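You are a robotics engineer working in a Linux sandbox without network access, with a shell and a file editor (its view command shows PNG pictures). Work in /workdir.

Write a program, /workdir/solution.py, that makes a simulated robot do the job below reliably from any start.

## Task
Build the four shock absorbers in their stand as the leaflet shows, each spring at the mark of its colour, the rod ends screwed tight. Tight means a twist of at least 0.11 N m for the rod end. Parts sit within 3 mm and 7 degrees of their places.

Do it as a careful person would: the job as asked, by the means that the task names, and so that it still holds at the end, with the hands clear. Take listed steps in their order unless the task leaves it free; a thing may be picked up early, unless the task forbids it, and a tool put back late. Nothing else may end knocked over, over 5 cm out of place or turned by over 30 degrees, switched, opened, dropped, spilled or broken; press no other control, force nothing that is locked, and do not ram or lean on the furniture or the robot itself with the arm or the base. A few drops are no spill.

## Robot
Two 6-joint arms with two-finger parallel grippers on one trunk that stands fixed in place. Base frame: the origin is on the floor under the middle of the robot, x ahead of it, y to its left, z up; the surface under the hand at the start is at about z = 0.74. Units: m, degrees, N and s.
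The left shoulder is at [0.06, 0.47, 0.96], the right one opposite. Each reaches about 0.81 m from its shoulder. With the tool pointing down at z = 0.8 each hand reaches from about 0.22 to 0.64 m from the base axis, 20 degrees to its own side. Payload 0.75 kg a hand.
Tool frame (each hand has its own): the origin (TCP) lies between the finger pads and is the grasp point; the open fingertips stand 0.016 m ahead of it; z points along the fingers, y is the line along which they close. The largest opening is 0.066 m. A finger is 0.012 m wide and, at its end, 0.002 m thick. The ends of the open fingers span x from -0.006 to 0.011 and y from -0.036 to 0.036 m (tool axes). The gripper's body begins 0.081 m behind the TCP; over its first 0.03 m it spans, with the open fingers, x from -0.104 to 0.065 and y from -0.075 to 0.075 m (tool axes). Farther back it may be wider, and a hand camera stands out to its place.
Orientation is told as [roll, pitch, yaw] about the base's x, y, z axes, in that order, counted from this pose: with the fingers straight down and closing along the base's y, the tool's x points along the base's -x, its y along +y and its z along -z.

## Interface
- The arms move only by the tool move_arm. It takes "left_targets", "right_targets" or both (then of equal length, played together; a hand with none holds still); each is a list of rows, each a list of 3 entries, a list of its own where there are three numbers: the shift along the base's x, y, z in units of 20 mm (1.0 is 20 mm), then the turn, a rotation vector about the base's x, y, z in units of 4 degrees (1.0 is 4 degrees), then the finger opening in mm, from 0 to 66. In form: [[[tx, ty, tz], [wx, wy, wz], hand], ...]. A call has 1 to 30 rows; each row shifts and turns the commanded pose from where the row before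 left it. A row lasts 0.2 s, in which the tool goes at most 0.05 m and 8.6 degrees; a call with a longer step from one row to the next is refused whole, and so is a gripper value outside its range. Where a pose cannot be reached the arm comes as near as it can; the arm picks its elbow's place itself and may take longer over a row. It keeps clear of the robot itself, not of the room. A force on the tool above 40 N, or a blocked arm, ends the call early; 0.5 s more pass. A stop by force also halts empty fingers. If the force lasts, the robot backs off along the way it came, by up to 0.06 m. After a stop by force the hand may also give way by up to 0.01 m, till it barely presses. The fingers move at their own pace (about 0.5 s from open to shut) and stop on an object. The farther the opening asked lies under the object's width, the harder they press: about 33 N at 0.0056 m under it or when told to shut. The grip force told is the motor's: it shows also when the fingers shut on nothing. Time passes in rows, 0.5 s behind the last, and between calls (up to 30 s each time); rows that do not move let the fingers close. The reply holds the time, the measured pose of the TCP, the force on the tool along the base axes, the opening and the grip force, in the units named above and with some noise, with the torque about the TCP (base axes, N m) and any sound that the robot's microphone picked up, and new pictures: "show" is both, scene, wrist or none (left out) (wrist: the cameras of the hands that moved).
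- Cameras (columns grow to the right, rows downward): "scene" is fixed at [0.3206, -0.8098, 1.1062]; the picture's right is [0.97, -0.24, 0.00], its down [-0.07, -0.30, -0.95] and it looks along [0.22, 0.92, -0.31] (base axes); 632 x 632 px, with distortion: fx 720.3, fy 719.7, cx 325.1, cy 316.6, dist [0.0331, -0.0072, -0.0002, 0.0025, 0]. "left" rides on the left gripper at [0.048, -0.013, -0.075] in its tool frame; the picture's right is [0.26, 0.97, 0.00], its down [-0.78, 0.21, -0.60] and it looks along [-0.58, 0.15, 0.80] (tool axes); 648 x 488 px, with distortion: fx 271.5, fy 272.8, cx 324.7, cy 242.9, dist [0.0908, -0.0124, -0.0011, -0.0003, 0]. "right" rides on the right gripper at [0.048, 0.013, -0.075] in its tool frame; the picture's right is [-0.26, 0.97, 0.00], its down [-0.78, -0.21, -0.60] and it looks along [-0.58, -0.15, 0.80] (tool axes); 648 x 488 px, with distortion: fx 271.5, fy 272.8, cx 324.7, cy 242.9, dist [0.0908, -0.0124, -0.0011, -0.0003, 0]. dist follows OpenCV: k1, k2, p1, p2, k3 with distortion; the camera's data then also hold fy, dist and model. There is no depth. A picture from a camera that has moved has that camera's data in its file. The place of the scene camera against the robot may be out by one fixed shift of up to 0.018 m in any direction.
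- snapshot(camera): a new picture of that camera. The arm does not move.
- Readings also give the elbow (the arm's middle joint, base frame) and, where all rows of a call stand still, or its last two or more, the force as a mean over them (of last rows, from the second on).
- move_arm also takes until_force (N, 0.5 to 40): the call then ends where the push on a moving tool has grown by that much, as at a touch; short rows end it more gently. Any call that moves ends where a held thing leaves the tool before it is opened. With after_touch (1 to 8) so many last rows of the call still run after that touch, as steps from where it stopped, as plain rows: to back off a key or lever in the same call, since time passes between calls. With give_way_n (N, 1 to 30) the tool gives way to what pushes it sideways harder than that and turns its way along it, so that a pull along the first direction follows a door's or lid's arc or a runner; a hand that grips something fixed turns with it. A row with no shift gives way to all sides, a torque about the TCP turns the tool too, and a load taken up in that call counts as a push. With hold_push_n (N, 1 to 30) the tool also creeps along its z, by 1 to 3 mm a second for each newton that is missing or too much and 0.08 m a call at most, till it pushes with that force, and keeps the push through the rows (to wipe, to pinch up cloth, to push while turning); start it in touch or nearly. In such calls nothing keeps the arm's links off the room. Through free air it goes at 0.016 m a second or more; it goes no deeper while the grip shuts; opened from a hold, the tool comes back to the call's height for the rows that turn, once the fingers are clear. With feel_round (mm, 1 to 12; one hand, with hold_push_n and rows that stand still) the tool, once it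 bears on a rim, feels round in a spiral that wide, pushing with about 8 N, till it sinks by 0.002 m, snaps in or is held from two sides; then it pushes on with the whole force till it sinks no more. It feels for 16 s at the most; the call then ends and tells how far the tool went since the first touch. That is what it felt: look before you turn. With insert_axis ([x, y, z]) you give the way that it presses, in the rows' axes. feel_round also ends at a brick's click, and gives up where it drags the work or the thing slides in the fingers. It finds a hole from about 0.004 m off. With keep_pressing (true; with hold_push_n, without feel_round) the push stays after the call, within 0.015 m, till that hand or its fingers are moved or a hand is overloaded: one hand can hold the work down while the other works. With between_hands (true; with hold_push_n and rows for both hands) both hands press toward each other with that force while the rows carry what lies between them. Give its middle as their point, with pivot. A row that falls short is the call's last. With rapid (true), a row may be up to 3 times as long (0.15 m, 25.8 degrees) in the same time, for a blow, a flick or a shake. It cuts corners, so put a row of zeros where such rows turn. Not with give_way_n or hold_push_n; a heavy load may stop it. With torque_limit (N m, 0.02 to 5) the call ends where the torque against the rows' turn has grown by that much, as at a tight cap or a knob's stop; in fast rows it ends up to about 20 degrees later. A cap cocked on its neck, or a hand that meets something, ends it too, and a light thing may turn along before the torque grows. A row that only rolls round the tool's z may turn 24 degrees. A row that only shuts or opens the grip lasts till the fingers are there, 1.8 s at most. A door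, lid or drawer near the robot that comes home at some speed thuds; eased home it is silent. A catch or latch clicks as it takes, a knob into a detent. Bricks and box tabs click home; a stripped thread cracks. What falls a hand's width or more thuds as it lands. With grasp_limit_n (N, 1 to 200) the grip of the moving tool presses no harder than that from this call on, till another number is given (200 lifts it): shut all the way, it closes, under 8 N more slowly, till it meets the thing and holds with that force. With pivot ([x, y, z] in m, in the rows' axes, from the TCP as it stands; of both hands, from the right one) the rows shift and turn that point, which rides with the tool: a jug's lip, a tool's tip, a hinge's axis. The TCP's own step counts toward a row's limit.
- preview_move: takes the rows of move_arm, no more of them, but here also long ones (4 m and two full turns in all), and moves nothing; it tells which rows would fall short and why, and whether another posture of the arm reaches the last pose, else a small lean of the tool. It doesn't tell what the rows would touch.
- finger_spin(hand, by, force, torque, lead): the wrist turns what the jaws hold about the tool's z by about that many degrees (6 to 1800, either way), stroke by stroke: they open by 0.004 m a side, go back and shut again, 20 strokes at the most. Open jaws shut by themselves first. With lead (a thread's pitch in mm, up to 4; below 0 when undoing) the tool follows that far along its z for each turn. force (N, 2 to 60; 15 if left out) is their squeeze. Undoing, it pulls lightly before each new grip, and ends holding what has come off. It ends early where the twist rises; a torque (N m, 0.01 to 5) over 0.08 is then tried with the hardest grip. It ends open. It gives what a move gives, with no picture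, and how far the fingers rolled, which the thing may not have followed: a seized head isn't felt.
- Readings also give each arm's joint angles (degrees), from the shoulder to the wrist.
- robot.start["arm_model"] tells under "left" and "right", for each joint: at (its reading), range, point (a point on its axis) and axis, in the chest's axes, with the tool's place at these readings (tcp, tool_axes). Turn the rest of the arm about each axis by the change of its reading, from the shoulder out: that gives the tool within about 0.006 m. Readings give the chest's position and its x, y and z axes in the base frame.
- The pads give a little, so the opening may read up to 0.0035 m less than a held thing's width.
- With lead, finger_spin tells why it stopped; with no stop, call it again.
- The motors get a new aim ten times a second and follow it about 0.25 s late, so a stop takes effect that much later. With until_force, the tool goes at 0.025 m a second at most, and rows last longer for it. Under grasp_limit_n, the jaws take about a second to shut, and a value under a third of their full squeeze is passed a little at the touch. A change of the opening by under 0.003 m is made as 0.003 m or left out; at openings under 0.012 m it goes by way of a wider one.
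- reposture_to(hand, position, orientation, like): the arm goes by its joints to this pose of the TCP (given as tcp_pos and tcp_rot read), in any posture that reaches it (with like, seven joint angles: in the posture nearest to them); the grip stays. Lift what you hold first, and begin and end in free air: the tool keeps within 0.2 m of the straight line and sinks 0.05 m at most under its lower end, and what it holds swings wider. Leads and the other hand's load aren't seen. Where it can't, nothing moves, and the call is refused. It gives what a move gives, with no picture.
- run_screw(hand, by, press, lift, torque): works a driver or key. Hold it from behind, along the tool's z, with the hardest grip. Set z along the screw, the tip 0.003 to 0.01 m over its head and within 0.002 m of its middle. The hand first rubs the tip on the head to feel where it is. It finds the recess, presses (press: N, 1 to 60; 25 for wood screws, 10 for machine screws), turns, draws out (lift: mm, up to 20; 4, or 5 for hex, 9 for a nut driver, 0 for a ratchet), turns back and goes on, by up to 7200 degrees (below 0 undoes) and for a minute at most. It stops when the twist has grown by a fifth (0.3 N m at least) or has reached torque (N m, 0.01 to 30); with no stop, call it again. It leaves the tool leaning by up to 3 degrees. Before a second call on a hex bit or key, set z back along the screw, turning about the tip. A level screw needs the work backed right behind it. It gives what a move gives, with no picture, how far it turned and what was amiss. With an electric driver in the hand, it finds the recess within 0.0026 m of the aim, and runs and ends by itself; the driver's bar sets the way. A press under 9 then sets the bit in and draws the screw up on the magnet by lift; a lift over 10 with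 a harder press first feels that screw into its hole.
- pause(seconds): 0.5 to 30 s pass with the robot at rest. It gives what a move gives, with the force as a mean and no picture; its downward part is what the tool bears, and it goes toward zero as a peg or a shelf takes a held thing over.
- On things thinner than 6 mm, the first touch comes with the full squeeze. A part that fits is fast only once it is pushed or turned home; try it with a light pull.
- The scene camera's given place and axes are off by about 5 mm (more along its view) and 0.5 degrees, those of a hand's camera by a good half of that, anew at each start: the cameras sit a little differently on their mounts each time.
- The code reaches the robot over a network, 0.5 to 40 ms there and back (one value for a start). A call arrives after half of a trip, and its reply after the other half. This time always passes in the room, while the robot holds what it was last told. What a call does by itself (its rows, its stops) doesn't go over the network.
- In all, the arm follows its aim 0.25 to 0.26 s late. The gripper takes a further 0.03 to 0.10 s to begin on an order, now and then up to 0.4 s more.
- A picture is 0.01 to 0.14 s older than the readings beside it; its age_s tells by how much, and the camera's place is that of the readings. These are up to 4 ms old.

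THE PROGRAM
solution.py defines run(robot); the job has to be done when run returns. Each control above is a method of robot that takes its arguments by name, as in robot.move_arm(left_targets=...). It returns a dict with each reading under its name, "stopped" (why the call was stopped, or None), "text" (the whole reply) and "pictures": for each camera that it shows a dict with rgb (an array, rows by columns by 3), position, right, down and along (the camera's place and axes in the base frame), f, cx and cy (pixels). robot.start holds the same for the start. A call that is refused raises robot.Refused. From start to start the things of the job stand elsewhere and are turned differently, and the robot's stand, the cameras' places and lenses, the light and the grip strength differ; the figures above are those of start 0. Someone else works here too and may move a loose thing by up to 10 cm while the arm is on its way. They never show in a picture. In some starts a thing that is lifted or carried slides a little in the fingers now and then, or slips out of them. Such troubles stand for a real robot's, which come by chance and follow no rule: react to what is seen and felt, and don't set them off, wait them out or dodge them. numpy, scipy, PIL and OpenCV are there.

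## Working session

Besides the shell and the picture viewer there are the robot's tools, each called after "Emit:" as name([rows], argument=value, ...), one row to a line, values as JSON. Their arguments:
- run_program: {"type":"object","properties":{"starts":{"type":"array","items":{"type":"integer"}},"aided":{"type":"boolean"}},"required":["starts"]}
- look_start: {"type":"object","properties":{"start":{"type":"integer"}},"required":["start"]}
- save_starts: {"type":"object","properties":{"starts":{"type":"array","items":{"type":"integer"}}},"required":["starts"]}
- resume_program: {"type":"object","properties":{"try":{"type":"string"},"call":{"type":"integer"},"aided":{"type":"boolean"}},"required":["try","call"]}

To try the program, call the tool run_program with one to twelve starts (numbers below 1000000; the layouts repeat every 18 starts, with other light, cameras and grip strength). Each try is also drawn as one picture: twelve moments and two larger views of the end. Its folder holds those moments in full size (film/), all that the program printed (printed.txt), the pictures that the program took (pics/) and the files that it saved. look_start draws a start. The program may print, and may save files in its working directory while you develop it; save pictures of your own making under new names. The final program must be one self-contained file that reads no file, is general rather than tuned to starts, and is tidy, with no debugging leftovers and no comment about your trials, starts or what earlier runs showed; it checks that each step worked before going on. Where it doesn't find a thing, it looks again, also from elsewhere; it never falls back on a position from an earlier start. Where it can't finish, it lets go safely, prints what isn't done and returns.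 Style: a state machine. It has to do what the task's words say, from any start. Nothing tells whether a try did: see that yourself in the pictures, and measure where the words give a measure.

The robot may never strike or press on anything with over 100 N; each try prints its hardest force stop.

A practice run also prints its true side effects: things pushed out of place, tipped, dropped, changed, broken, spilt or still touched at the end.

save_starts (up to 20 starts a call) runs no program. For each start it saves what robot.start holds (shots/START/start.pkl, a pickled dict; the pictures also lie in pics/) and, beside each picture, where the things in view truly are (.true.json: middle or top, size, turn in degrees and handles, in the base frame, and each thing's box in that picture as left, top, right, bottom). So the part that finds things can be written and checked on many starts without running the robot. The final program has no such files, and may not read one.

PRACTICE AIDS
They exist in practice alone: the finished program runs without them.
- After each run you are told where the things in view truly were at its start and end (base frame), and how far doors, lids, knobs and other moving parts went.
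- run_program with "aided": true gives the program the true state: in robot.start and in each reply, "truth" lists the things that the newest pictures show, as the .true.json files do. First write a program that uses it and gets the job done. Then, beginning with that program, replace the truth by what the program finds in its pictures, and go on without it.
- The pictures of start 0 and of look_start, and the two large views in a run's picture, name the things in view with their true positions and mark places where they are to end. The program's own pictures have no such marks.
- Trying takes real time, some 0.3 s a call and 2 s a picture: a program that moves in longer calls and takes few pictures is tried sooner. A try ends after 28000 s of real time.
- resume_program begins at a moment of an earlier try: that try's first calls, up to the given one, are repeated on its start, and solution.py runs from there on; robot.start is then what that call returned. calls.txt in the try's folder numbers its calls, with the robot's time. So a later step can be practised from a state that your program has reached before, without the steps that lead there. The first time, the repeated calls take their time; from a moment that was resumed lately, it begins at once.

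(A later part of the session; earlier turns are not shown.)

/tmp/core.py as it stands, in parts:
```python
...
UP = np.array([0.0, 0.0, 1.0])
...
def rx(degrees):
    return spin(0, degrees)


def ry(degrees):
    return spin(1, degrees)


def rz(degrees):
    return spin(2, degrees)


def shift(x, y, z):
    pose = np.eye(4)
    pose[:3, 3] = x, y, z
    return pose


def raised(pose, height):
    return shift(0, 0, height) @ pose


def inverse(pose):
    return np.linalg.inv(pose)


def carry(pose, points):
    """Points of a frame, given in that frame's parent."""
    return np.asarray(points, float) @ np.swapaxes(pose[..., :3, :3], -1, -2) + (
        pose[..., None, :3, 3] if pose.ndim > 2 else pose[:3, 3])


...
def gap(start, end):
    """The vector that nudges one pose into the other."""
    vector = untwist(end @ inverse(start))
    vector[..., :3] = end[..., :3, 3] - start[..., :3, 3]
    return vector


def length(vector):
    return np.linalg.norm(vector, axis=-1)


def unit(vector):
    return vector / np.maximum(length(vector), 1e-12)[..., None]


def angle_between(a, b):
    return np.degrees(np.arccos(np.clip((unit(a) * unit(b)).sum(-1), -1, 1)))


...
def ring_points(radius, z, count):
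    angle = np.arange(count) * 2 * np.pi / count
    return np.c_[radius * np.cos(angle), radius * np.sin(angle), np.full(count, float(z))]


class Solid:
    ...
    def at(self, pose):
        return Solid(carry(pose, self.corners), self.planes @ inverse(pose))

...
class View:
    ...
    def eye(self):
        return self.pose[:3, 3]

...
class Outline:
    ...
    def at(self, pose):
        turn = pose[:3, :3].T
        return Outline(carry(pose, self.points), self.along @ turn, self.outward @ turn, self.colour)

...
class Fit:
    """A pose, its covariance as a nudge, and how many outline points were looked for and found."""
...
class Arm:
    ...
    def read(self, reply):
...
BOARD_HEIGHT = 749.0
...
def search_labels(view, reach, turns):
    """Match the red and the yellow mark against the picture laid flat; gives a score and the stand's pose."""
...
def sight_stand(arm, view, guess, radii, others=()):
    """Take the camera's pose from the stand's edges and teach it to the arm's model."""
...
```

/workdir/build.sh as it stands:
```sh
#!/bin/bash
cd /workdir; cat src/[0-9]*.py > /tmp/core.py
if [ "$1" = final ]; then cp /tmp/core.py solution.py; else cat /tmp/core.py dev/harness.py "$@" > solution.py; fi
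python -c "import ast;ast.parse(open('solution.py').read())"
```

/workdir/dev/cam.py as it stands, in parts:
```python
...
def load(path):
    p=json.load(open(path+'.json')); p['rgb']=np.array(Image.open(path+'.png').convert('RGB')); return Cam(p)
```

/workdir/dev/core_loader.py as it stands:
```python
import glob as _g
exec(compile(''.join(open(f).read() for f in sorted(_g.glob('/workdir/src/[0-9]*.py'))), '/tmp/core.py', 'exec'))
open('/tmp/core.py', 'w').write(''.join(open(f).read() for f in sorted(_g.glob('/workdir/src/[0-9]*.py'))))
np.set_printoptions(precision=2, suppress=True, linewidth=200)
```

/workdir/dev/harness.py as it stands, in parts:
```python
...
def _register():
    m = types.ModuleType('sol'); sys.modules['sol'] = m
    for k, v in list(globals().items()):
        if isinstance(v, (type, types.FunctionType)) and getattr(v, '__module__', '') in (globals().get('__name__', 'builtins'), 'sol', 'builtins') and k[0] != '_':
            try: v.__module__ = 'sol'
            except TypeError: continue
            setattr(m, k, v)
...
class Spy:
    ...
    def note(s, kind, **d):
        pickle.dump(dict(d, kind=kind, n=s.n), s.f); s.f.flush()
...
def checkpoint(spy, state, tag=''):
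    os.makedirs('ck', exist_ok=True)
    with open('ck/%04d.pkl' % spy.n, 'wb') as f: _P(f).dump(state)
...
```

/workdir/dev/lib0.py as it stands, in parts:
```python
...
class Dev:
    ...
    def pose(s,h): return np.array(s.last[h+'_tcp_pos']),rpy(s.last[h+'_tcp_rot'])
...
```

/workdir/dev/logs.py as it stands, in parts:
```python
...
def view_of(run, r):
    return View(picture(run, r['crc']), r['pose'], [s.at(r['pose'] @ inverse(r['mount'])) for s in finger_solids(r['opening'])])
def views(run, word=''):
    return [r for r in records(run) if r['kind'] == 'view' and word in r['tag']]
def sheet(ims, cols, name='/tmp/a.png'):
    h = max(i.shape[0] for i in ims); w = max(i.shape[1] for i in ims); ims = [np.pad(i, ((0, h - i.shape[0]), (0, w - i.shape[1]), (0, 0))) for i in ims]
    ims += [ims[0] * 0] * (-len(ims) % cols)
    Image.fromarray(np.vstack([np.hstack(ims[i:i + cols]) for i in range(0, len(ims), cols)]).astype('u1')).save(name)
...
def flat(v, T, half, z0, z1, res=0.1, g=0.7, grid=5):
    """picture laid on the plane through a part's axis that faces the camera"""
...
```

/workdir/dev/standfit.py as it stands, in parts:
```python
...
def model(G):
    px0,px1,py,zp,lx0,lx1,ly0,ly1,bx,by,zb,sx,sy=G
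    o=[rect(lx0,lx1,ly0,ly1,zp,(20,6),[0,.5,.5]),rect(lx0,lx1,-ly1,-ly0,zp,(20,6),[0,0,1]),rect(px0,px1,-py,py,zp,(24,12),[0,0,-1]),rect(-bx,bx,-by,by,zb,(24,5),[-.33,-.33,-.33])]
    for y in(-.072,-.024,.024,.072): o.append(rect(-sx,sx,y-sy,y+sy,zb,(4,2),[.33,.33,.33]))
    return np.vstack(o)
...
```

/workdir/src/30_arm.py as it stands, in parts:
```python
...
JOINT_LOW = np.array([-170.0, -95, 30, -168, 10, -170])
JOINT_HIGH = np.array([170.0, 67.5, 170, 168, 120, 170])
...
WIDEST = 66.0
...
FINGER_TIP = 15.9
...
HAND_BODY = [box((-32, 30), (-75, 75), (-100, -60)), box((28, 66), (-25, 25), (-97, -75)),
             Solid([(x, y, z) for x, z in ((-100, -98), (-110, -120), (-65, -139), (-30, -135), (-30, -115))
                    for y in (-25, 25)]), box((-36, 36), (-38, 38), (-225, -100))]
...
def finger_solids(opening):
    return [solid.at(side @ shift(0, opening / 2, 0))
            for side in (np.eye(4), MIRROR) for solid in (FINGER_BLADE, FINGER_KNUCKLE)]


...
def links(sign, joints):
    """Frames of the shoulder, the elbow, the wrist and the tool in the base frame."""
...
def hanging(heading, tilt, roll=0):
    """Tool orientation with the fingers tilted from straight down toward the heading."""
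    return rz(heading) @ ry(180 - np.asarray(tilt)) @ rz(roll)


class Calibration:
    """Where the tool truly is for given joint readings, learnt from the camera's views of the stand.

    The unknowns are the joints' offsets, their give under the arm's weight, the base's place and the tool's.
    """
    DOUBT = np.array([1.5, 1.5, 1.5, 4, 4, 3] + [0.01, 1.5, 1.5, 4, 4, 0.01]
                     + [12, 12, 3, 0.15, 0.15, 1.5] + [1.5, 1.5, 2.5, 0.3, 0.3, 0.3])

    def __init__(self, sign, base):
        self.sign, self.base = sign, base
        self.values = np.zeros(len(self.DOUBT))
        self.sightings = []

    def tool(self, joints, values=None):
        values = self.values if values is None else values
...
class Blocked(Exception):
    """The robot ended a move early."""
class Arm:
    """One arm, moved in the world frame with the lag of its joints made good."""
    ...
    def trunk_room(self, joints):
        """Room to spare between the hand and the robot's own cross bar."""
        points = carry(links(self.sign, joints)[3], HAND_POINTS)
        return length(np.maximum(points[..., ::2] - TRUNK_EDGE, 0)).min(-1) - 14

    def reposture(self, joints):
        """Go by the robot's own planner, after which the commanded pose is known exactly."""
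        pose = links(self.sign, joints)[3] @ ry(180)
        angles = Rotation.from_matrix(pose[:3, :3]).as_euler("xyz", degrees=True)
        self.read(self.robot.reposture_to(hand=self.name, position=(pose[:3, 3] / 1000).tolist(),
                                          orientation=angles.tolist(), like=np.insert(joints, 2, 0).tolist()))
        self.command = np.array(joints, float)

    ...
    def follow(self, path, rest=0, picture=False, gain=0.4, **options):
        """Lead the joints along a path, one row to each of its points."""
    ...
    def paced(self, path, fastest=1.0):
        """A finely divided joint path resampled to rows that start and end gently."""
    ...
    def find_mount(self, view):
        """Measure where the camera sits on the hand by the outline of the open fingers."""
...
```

View /tmp/a.png

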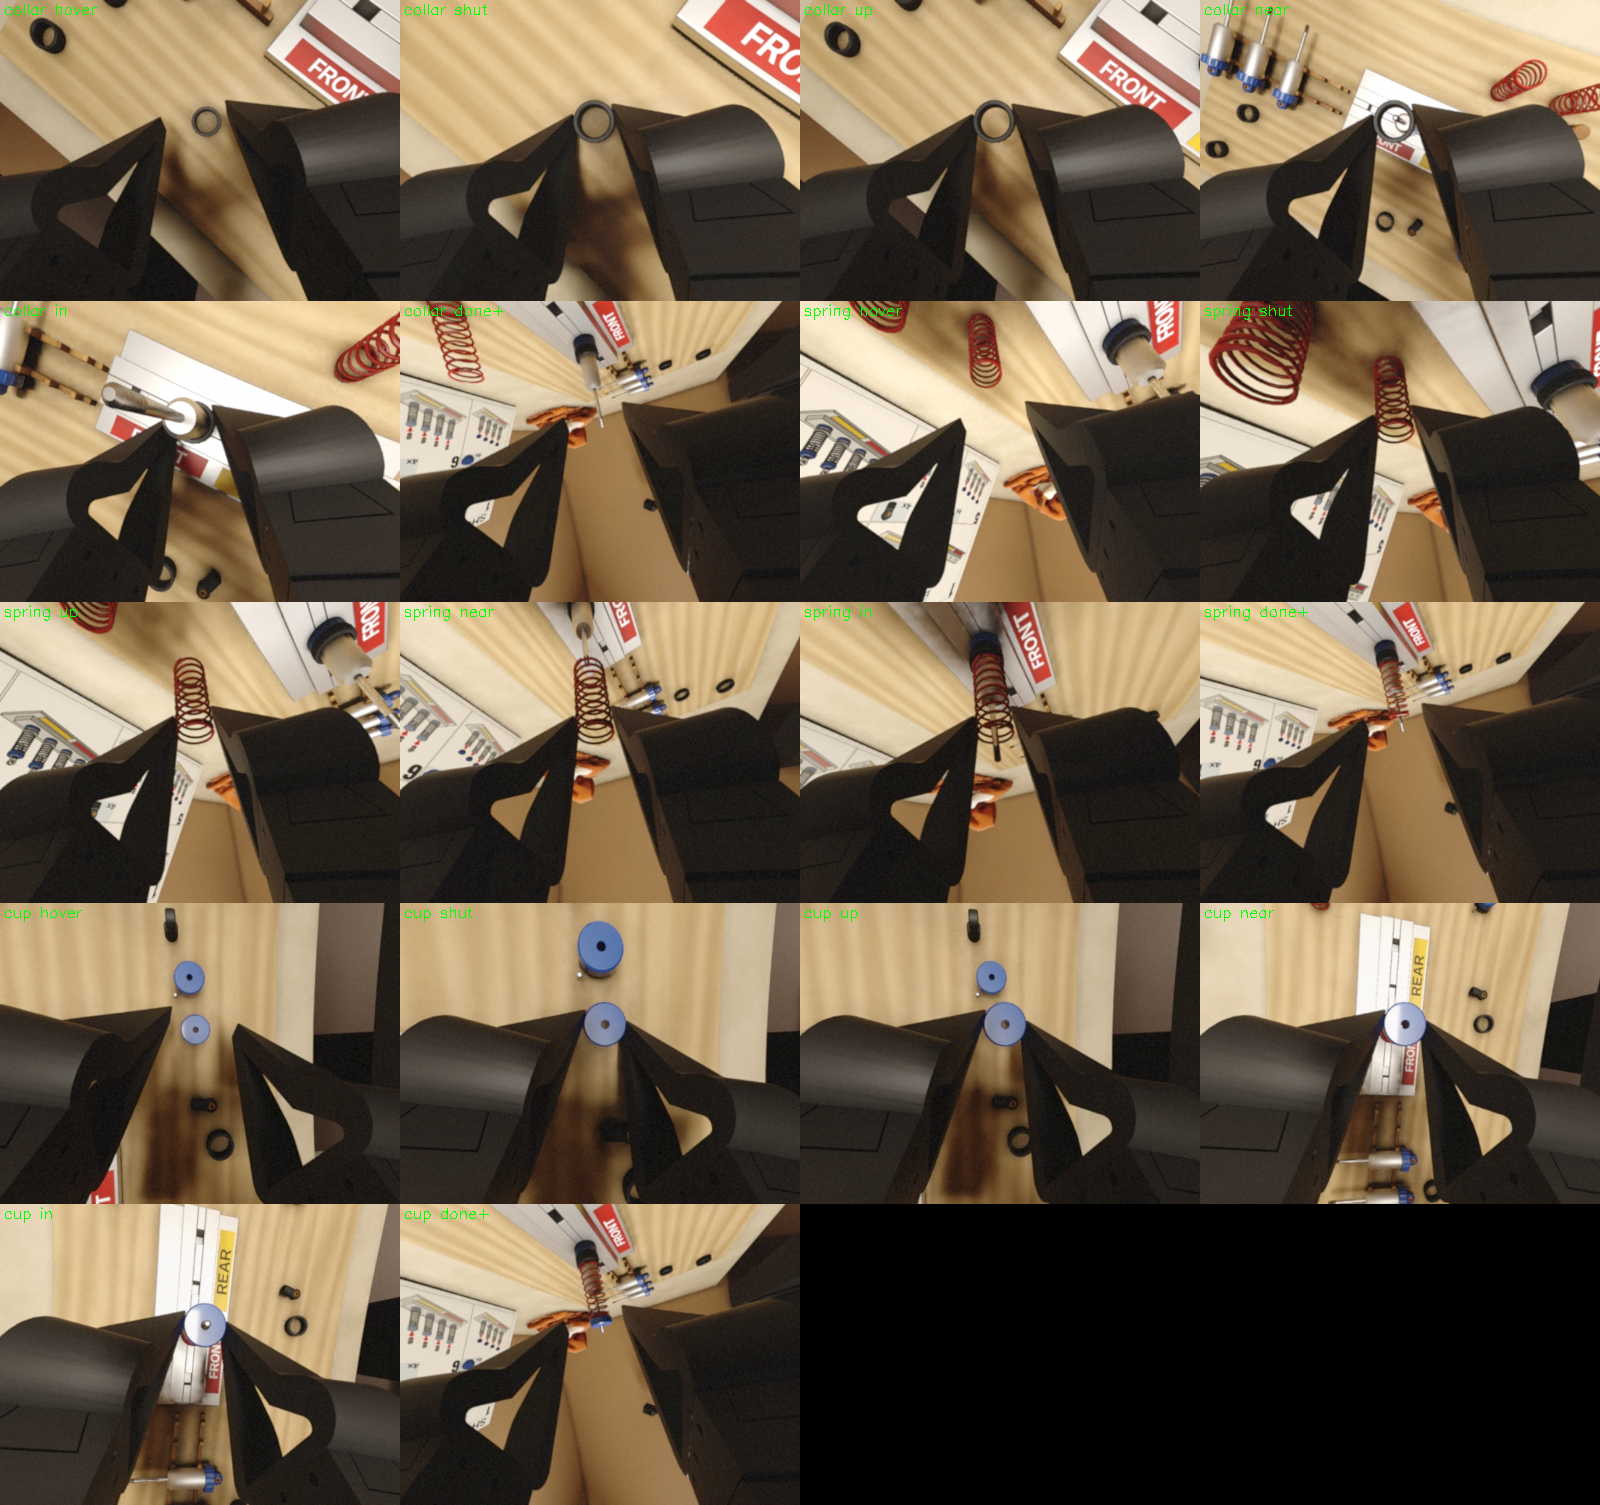

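```bash
cd /workdir
python - <<'E'
exec(open('dev/logs.py').read())
run='runs/031_start2'; V={r['tag']:view_of(run,r) for r in views(run)}
ims=[flat(V['cup done+'],shift(0.4,24,0),20,5,120,0.14), flat(V['collar done+'],shift(0.4,24,0),20,5,120,0.14)]
run='runs/020_start2'; W=[view_of(run,r) for r in views(run)]
c=np.vstack([flat(W[2],shift(-94.4,-183,0),14,-3,27,0.073,grid=3),flat(W[2],shift(-52.4,-236,0),14,-8,22,0.073,grid=3)])
d=np.vstack([flat(W[1],shift(-94.4,-183,0),14,-3,27,0.073,grid=3),flat(W[1],shift(-106.4,-146,0),14,-8,22,0.073,grid=3)])
h=min(i.shape[0] for i in ims+[c,d])
sheet([np.hstack([i[:h] for i in ims+[c,d]])],1)
E
```

```text
(no output)
```

View /tmp/a.png

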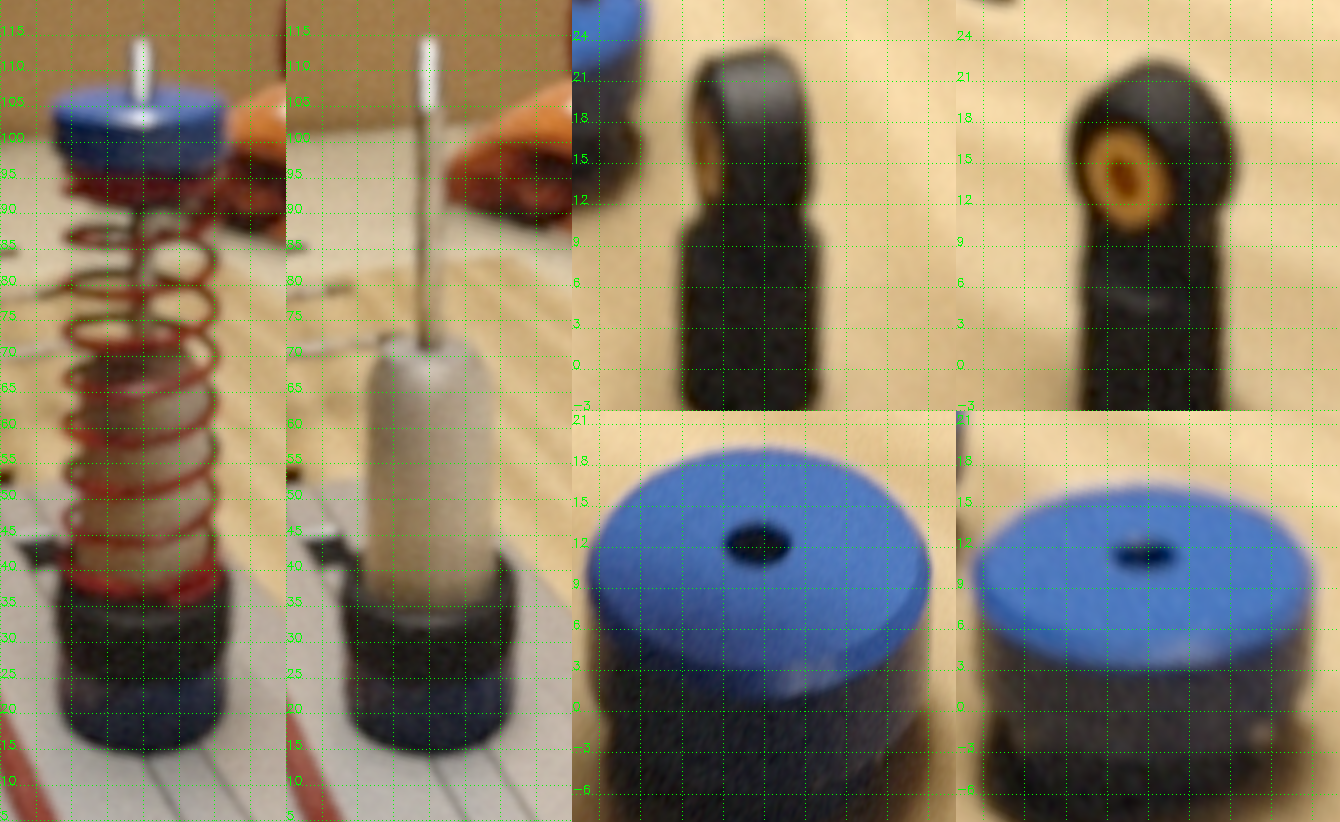

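```bash
cd /workdir; cat > src/50_parts.py <<'E'
# ---------------------------------------------------------------- the bench

BOARD_X, BOARD_Y, TABLE_TOP = (-186.0, 140.0), (-300.0, 300.0), -9.0
LEAFLET_X, LEAFLET_LEAN = 188.0, 0.36
PEGS = [(65.6, -135.0 - 48 * i) for i in range(4)]
PINS = [(-94.4, -135.0 - 48 * i) for i in range(4)]
RACK_X, RACK_Y, RACK_HEIGHT = (-21.0, 7.5), [135.0 + 48 * i for i in range(4)], 17.0


def ground_at(points, margin=0.0):
    """Height of the board or the table under the points."""
    x, y = points[..., 0], points[..., 1]
    on_board = (x > BOARD_X[0] - margin) & (x < BOARD_X[1] + margin) & (abs(y) < BOARD_Y[1] + margin)
    return np.where(on_board, 0.0, TABLE_TOP)


def ball_chain(start, end, radius):
    """A rod as a row of balls (x, y, z, radius), which is how obstacles are kept."""
    count = int(length(np.subtract(end, start)) / max(radius, 4)) + 2
    return np.c_[np.linspace(start, end, count), np.full(count, radius)]


def upright_chain(low, high, radius):
    return ball_chain((0, 0, low), (0, 0, high), radius)


def balls_at(pose, balls):
    return np.c_[carry(pose, balls[:, :3]), balls[:, 3]]


FIXED_BALLS = np.vstack(
    [ball_chain((x, -90, 12), (x, 90, 12), 9.5) for x in (-9, 9)]
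    + [ball_chain((x, -98, 1), (x, 98, 1), 7.5) for x in (-35, 35)]
    + [[(x, y, 5.5, 9)] for x, y in PEGS] + [[(x, y, 3, 2)] for x, y in PINS]
    + [ball_chain((x, RACK_Y[0] - 13, 3), (x, RACK_Y[-1] + 13, 3), 5) for x in RACK_X]
    + [[(x, y + side, 12, 2.5)] for x in RACK_X for y in RACK_Y for side in (-11, 11)]
    + [[(245, 370, 10, 110)]])


# ---------------------------------------------------------------- kinds of parts

PAD = np.array([(-0.7, 0, FINGER_TIP), (9.5, 0, FINGER_TIP), (15.4, 0, -15), (-11.8, 0, -15)])


def pads_around(tilt, camera_above, dip):
    """Pose of a tilted tool whose pads are centred on the origin and reach that far below it."""
    turned = hanging(0, tilt, 180 * camera_above)
    corners = carry(turned, PAD)
    sides = np.roll(corners, 1, 0) - corners
    level = corners[:, 2].min() + dip
    share = (level - corners[:, 2]) / (sides[:, 2] + 1e-9)
    crossings = (corners[:, 0] + share * sides[:, 0])[(share >= 0) & (share <= 1)]
    return shift(-crossings.mean(), 0, -level) @ turned


class Rest:
    """A way in which a part lies on a flat top, and the grasps for it (tool poses in the part's frame).

    The part is taken at the contact height of its axis, which is lift above the top.
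    """

    def __init__(self, tilt, lift, contact, dip):
        self.tilt, self.contact = tilt, contact
        self.standing = tilt % 180 == 0
        self.pose = shift(0, 0, lift) @ ry(tilt) @ shift(0, 0, -contact)
        tilts = (0, 10, 18, 26, 33, 40, 47) if self.standing else (-48, -40, -32, -26, -20, -10, 0, 10, 20, 30, 40, 48)
        self.grasps = np.array([inverse(self.pose) @ raised(pads_around(lean, above, dip), lift)
                                for lean in tilts for above in (0, 1)])


class Kind:
    """A kind of part. Its frame has the origin under its foot and z up, as it stands in the finished job.

    Heights in the stand: seat is where the foot ends, entry where it first meets something narrow.
    """

    def __init__(self, name, height, width, seat, entry, squeeze, balls, rests, reversible=False):
        self.name, self.height, self.width, self.seat, self.entry = name, height, width, seat, entry
        self.squeeze, self.balls, self.rests, self.reversible = squeeze, balls, rests, reversible
        self.grasps = np.concatenate([rest.grasps for rest in rests])
        self.rest_of_grasp = np.array([index for index, rest in enumerate(rests) for _ in rest.grasps])


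DAMPER = Kind("damper", 105, 17.3, 9.5, 21.0, 25,
              np.vstack([[(0, 0, 6, 6)], np.c_[ring_points(7, 17.5, 8), np.full(8, 5.6)],
                         upright_chain(27, 54, 9), upright_chain(63, 103, 2)]),
              [Rest(94.8, 10.3, 43, 6)])
COLLAR = Kind("collar", 9, 24.0, 32.0, 70.0, 14, np.c_[ring_points(8, 4.5, 8), np.full(8, 5.0)],
              [Rest(0, 5, 5, 4.0), Rest(90, 12, 4.5, 4)], reversible=True)
SPRING = Kind("spring", 58, 23.0, 41.0, 70.0, 12, upright_chain(9, 49, 12.5),
              [Rest(0, 47, 47, 7), Rest(90, 11.5, 42, 6)], reversible=True)
CUP = Kind("cup", 14, 24.0, 93.0, 115.0, 16, np.c_[ring_points(6, 8, 8), np.full(8, 6.6)],
           [Rest(0, 10.5, 10.5, 5.5), Rest(62, 12.2, 10.5, 4.5), Rest(180, 4.5, 9.5, 3.6)])
ROD_END = Kind("rod end", 24, 12.0, 107.0, 115.0, 20, upright_chain(4, 18, 6),
               [Rest(0, 18, 18, 4.5), Rest(97, 5.5, 7.5, 4.4)])
KINDS = (DAMPER, COLLAR, SPRING, CUP, ROD_END)
SHOCK_TOP = DAMPER.seat + DAMPER.height


class Part:
    def __init__(self, kind, pose, colour=None):
        self.kind, self.pose, self.colour = kind, pose, colour

    @property
    def middle(self):
        return carry(self.pose, (0, 0, self.kind.height / 2))

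    @property
    def tilt(self):
        return angle_between(self.pose[:3, 2], UP)

    @property
    def balls(self):
        return balls_at(self.pose, self.kind.balls)

    @property
    def reversed_pose(self):
        return self.pose @ shift(0, 0, self.kind.height) @ rx(180)


E
cat > src/60_plan.py <<'E'
# ---------------------------------------------------------------- planning

BODY_MARGIN = 5.0
AMPLE = 20.0
TURNS = np.arange(0, 360, 7.5)
NO_BALLS = np.zeros((0, 4))


def clearance(tools, opening, balls, load=NO_BALLS, tip_allowance=0.0):
    """Room to spare for the hand, and for balls that ride with it, at each of the tool poses."""
    shape = tools.shape[:-2]
    tools = tools.reshape(-1, 4, 4)
    bodies = [(solid, 0.0) for solid in finger_solids(opening)] + [(solid, BODY_MARGIN) for solid in HAND_BODY]
    room = np.full(len(tools), AMPLE)
    backward = inverse(tools)
    for solid, margin in bodies:
        corners = carry(tools, solid.corners)
        above = corners[..., 2] - ground_at(corners, 3)
        above = np.where((solid.corners[:, 2] > 0) & (above > 0), above + tip_allowance, above)
        before = (LEAFLET_X + LEAFLET_LEAN * corners[..., 2] - corners[..., 0]) * 0.94
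        room = np.minimum(room, np.minimum(above, before).min(-1) - margin)
        low, high = corners.min(1) - AMPLE - margin, corners.max(1) + AMPLE + margin
        which, ball = np.nonzero((balls[:, 2] + balls[:, 3] > low[:, 2:]) & (room > 0)[:, None])
        near = np.maximum(low[which] - balls[ball, :3], balls[ball, :3] - high[which]).max(1) < balls[ball, 3]
        which, ball = which[near], ball[near]
        local = carry(backward[which], balls[ball, None, :3])[:, 0]
        np.minimum.at(room, which, solid.distance(local) - balls[ball, 3] - margin)
    for point, radius in zip(load[:, :3], load[:, 3]):
        places = carry(tools, point[None])
        room = np.minimum.reduce([room, (length(places - balls[:, :3]) - balls[:, 3]).min(1) - radius,
                                  (places[..., 2] - ground_at(places))[:, 0] - radius])
    return room.reshape(shape)


def joint_comfort(joints):
    """Zero for a posture well inside the arm's range, rising toward its ends, infinite outside."""
    inside = np.minimum(joints - JOINT_LOW, JOINT_HIGH - joints)
    cost = (np.clip(1 - inside / [20, 8, 22, 20, 12, 15], 0, 1) ** 2 * [1, 2, 4, 1, 3, 1]).sum(-1)
    return np.where((inside > [0, 0.5, 3, 3, 2, 3]).all(-1), cost, np.inf)


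def rate_poses(arm, tools, rises, opening, balls):
    """Cost and joint angles of tool poses that are approached from straight above."""
    stack = np.array([raised(tools, rise) for rise in rises])
    joints = arm.model.joints(stack)
    cost = joint_comfort(joints).max(0)
    cost[(abs(np.diff(joints, axis=0)) > 45).any((0, -1)) | (tools[..., 2, 2] > -0.15)] = np.inf
    room = np.full(cost.shape, AMPLE)
    for poses, postures in zip(stack, joints):
        usable = np.isfinite(cost) & (room > 0.5)
        room[usable] = np.minimum.reduce([room[usable], clearance(poses[usable], opening, balls, tip_allowance=AMPLE),
                                          arm.trunk_room(postures[usable]) + 2])
    return cost + np.where(room > 0.5, 6 * np.exp(-np.maximum(room, 0) / 4), np.inf), joints[-1]


def route(arm, goal, balls, load):
    """Joint path to a posture, arched high enough to pass over everything; None if there is none."""
    time = np.linspace(0, 1, 49)[:, None]
    arch = np.sin(np.pi / 2 * np.clip(np.minimum(time, 1 - time) / 0.35, 0, 1))
    best = (-np.inf, None)
    for lift, fold in ((0, 0), (4, 0), (9, 0), (15, 0), (14, 14), (23, 0), (25, 20), (34, 0), (40, 25)):
        share = time ** 2 * (3 - 2 * time) if lift else time
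        path = arm.joints + share * (goal - arm.joints) + arch * [0, -lift, fold, 0, 0, 0]
        room = np.minimum(clearance(arm.model.tool(path), max(arm.opening, arm.asked), balls, load), arm.trunk_room(path) + 12)
        ramps = [min(end, 10) - 1.5 + np.cumsum(np.r_[0, length(np.diff(links(arm.sign, way)[3][:, :3, 3], axis=0))]) / 6
                 for end, way in ((room[0], path), (room[-1], path[::-1]))]
        spare = (room - np.minimum(np.minimum(ramps[0], ramps[1][::-1]), 16)).min()
        if spare >= 0:
            return path
        if room.min() > 0 and spare > best[0]:
            best = (spare, path)
    return best[1]


def viewpoint(arm, point, distance, slope, balls, avoid=()):
    """Posture from which the camera sees a point, with its line of sight about that far from upright."""
    sight = unit(np.array([-0.3, -0.1 * arm.sign, 1]))
    heading, tilt, roll = (grid.ravel() for grid in np.meshgrid(np.arange(0, 360, 15), np.arange(0, 71, 10),
                                                                np.arange(-150, 181, 30)))
    tools = hanging(heading, tilt, roll)
    ways = tools[:, :3, :3] @ sight
    tools[:, :3, 3] = point - distance * ways - tools[:, :3, :3] @ arm.mount[:3, 3]
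    joints = arm.model.joints(tools)
    cost = (joint_comfort(joints) + ((angle_between(ways, -UP) - slope) / 14) ** 2
            + np.nan_to_num(abs(joints - arm.joints).max(1)) / 60)
    for way in avoid:
        cost += 8 * (angle_between(ways, way) < 25)
    shortlist = np.argsort(cost)[:60]
    shortlist = shortlist[np.isfinite(cost[shortlist])]
    room = np.minimum(clearance(tools[shortlist], WIDEST, balls), arm.trunk_room(joints[shortlist]) + 8)
    shortlist = shortlist[room > 15]
    return joints[shortlist[0]] if len(shortlist) else None


E
cat > src/80_job.py <<'E'
# ---------------------------------------------------------------- the job

STAND_GUESS = (465.0, 35.0, BOARD_HEIGHT)
PARKED = np.array([-10.0, 0, 95, 0, 80, 0])
CALIBRATION_VIEWS = ((30, 10, 0, 270), (65, 35, -30, 230), (10, 40, 30, 200), (40, 25, 60, 220), (45, 20, -70, 200))
SURVEY_POINTS = ((-110, 45), (90, 60), (90, 210), (70, 350), (-110, 340), (-110, 190))


class Builder:
    def __init__(self, robot):
        self.robot = robot
        self.arms = [Arm(robot, name, shift(*-np.array(STAND_GUESS))) for name in ("left", "right")]
        self.loose, self.built = [], []
        self.held = None

    def obstacles(self, but=None):
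        return np.vstack([FIXED_BALLS] + [part.balls for part in self.loose + self.built if part is not but])

    def travel(self, arm, goal, **options):
        """Take an arm to a posture, with the other one parked out of its way."""
        for other in self.arms:
            if other is not arm and goal is not PARKED and abs(other.joints - PARKED).max() > 5:
                self.travel(other, PARKED)
        path = route(arm, goal, self.obstacles(), NO_BALLS)
        if path is None:
            raise Blocked("no clear way")
        arm.follow(arm.paced(path), **options)

    def look_from(self, arm, posture):
        self.travel(arm, posture, rest=2, picture=True)
        return arm.view()

    def look_at(self, arm, point, distance, slope, avoid=()):
        posture = viewpoint(arm, np.array(point, float), distance, slope, self.obstacles(), avoid)
        return None if posture is None else self.look_from(arm, posture)

    def calibrate(self, arm):
        """Find the stand, then view it from several sides to learn the arm's errors."""
        for heading, tilt, roll, distance in CALIBRATION_VIEWS:
            tool = hanging(arm.sign * heading, tilt, arm.sign * roll)
            tool[:3, 3] = -tool[:3, :3] @ (arm.mount[:3, 3] + distance * unit(np.array([-0.25, -0.1 * arm.sign, 1])))
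            view = self.look_from(arm, arm.model.joints(tool))
            if not arm.model.sightings:
                guess = Fit(search_labels(view, 110, np.arange(-9, 10, 3))[1], [8, 8, 20, 6, 6, 3])
            else:
                guess = Fit(np.eye(4), [8, 8, 8, 3, 3, 3])
            p0 = view.pose.copy()
            ok = sight_stand(arm, view, guess, (10, 8, 6, 4, 2.5, 2))
            print(ok, '%.1f' % length(gap(p0, view.pose)[:3]), end=' ')
E
sed -i 's/+ \[12, 12, 3, 0.15, 0.15, 1.5\]/+ [40, 40, 3, 0.15, 0.15, 1.5]/' src/30_arm.py
cat > dev/common.py <<'E'
_view = Arm.view
def _logged_view(arm, picture=None):
    v = _view(arm, picture); pic = picture or arm.reply['pictures'][arm.name]
    arm.robot.note('view', tag=TAG[0], hand=arm.name, pose=v.pose, tool=arm.tool, joints=arm.joints, mount=arm.mount, opening=arm.opening, crc=zlib.crc32(np.ascontiguousarray(pic['rgb']).tobytes()), truth=arm.reply.get('truth'))
    return v
Arm.view = _logged_view
TAG = ['']
NAMES = {'shock damper': DAMPER, 'preload collar': COLLAR, 'coil spring': SPRING, 'spring cup': CUP, 'rod end': ROD_END}
def stand_of(truth):
    d = min([t['centre'] for t in truth if 'damper' in t['name']], key=lambda c: c[1]); return np.array([d[0] * 1000 - 2.6, d[1] * 1000 - 135, 749])
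def true_part(S, t):
    k = NAMES[t['name']]; c = np.array(t['centre']) * 1000 - S
    T = shift(*c) @ rz(t['yaw'] + 90) @ (ry(t['tilt']) if t['tilt'] > 30 else np.eye(4)) @ shift(0, 0, -k.height / 2)
    if t['tilt'] < 30: T[2, 3] = t['foot_top_z'][0] * 1000 - S[2]
    return Part(k, T)
E
cat > dev/p8.py <<'E'
def run(robot):
    _register(); spy = Spy(robot); B = Builder(spy); S = stand_of(spy.start['truth']); rng = np.random.default_rng(int(spy.start['truth'][1]['centre'][0] * 1000))
    known = {}
    def note_truth():
        for t in spy.truth:
            if t['name'] in NAMES: known[(t['name'], tuple(np.round(t['centre'], 2)))] = t
    note_truth()
    try:
        TAG[0] = 'start'
        for a in B.arms: print(a.find_mount(a.view()), end=' '); a.reposture(PARKED)
        for a in B.arms:
            TAG[0] = 'cal'; B.calibrate(a); TAG[0] = 'survey'
            for x, y in SURVEY_POINTS:
                v = B.look_at(a, (x, -a.sign * y, 0), 250, 0); note_truth()
                if v is None: print('noview', x, y)
            spy.note('model', hand=a.name, model=a.model)
        B.loose = [true_part(S, t) for t in known.values()]; spy.note('parts', S=S, known=known); print(len(known))
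        checkpoint(spy, B); print('CK', spy.n)
        picks = []
        for kind, n in zip(KINDS, (1, 2, 2, 2, 3)):
            L = [p for p in B.loose if p.kind is kind]; L.sort(key=lambda p: -(abs(p.tilt - kind.rests[0].tilt) > 20) * 2 - rng.random())
            for p in L[:n]:
                ri = np.argmin([abs(r.tilt - p.tilt) for r in kind.rests]); r = kind.rests[ri]; turns = TURNS[::2] if r.standing else np.array([0.])
                T = (p.pose @ rz(turns))[:, None] @ r.grasps; best = []
                for a in B.arms:
                    c, q = rate_poses(a, T, (0, 15, 35), kind.width + 16, B.obstacles(p)); c = c + rng.random(c.shape) * 3 + 3 * (T[..., 2, 2] < -0.96); i = np.unravel_index(np.argmin(c), c.shape); best.append((c[i], a.name, a, q[i], p))
                best = min(best, key=lambda b: b[0])
                if np.isfinite(best[0]): picks.append(best)
                else: print('nopick', kind.name, p.middle)
        for c, _, a, q, p in sorted(picks, key=lambda b: b[1], reverse=True):
            TAG[0] = 'hover ' + p.kind.name; a.asked = p.kind.width + 16; B.look_from(a, q); spy.note('target', pose=p.pose, name=p.kind.name)
    except Exception: print(traceback.format_exc()[-500:])
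E
./build.sh dev/common.py dev/p8.py
```

```text
(no output)
```

Emit:
run_program(starts=[6], aided=true)

```text
start 6: the program ran to its end; ended at 74 s after 25 calls; force stops 0; side effects: none; picture: runs/032_start6/film.png
truly, at the start (base frame, m): shock damper middle [0.489, 0.146, 0.766], turned -90.0 degrees; preload collar middle [0.583, -0.061, 0.753], turned -73.0 degrees; coil spring middle [0.552, -0.124, 0.778], turned -90.0 degrees; spring cup middle [0.578, 0.125, 0.756], turned 165.0 degrees; shock damper middle [0.489, 0.194, 0.766], turned -90.0 degrees; preload collar middle [0.359, 0.104, 0.753], turned 102.0 degrees; coil spring middle [0.578, -0.16, 0.778], turned -84.0 degrees; spring cup middle [0.346, -0.084, 0.756], turned -60.0 degrees; shock damper middle [0.489, 0.242, 0.766], turned -90.0 degrees; preload collar middle [0.402, 0.248, 0.753], turned 173.0 degrees; coil spring middle [0.552, -0.22, 0.778], turned -90.0 degrees; spring cup middle [0.639, -0.232, 0.75], turned 69.0 degrees; shock damper middle [0.489, 0.29, 0.766], turned -90.0 degrees; preload collar middle [0.372, 0.29, 0.753], turned -90.0 degrees; coil spring middle [0.589, -0.364, 0.769], turned -114.0 degrees; spring cup middle [0.533, -0.33, 0.747], turned -179.0 degrees
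truly, at the end (base frame, m): shock damper middle [0.489, 0.146, 0.766], turned -90.0 degrees; preload collar middle [0.583, -0.061, 0.753], turned -73.0 degrees; coil spring middle [0.552, -0.124, 0.778], turned -90.0 degrees; spring cup middle [0.578, 0.125, 0.756], turned 165.0 degrees; shock damper middle [0.489, 0.194, 0.766], turned -90.0 degrees; preload collar middle [0.359, 0.104, 0.753], turned 102.0 degrees; coil spring middle [0.578, -0.16, 0.778], turned -84.0 degrees; spring cup middle [0.346, -0.084, 0.756], turned -60.0 degrees; shock damper middle [0.489, 0.242, 0.766], turned -90.0 degrees; preload collar middle [0.402, 0.248, 0.753], turned 173.0 degrees; coil spring middle [0.552, -0.22, 0.778], turned -90.0 degrees; spring cup middle [0.639, -0.232, 0.75], turned 69.0 degrees; shock damper middle [0.489, 0.29, 0.766], turned -90.0 degrees; preload collar middle [0.372, 0.29, 0.753], turned -90.0 degrees; coil spring middle [0.589, -0.364, 0.769], turned -114.0 degrees; spring cup middle [0.533, -0.33, 0.747], turned -179.0 degrees
True True True 29.7 True 2.2 True 4.0 True 1.7 True 0.7 True 39.0 True 1.9 True 4.9 True 1.6 True 1.1 16
CK 25
~~~~~~^^^^^^^^^^^^^^^^^^^^^^^^^^^^^^^^^^^^^^^^^^^^^^^^^^^^^^^^^^^^^^^^^^^^^^^^^^^
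  File "solution.py", line 1059, in <lambda>
    L = [p for p in B.loose if p.kind is kind]; L.sort(key=lambda p: -(abs(p.tilt - kind.rests[0].tilt) > 20) * 2 - rng.random())
                                                                     ^^^^^^^^^^^^^^^^^^^^^^^^^^^^^^^^^^^^^^^^
TypeError: The numpy boolean negative, the `-` operator, is not supported, use the `~` operator or the logical_not function instead.
```

```bash
cd /workdir; ls; wc -l src/* dev/*
```

```text
build.sh
dev
pics
runs
shots
solution.py
src
start0
    140 src/10_geometry.py
    179 src/20_vision.py
    326 src/30_arm.py
     69 src/40_stand.py
    120 src/50_parts.py
     94 src/60_plan.py
     49 src/80_job.py
     12 dev/an2.py
     22 dev/an3.py
     25 dev/an4.py
      7 dev/an5.py
     19 dev/an6.py
     21 dev/an7.py
     26 dev/cam.py
     15 dev/common.py
      4 dev/core_loader.py
     20 dev/crops.py
     25 dev/e1.py
     24 dev/e2.py
     21 dev/e3.py
     14 dev/e4.py
     17 dev/e5.py
     12 dev/fingerfit.pkl
     62 dev/fingerfit.py
     46 dev/harness.py
     29 dev/kin.py
     14 dev/lag.py
     72 dev/lib0.py
     47 dev/logs.py
     11 dev/p1.py
     16 dev/p2.py
     17 dev/p3.py
     42 dev/p4.py
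     21 dev/p5.py
     18 dev/p6.py
     10 dev/p7.py
     32 dev/p8.py
    108 dev/probe.py
     12 dev/rodlib.py
   5860 dev/standfit.pkl
     99 dev/standfit.py
   7777 total
```

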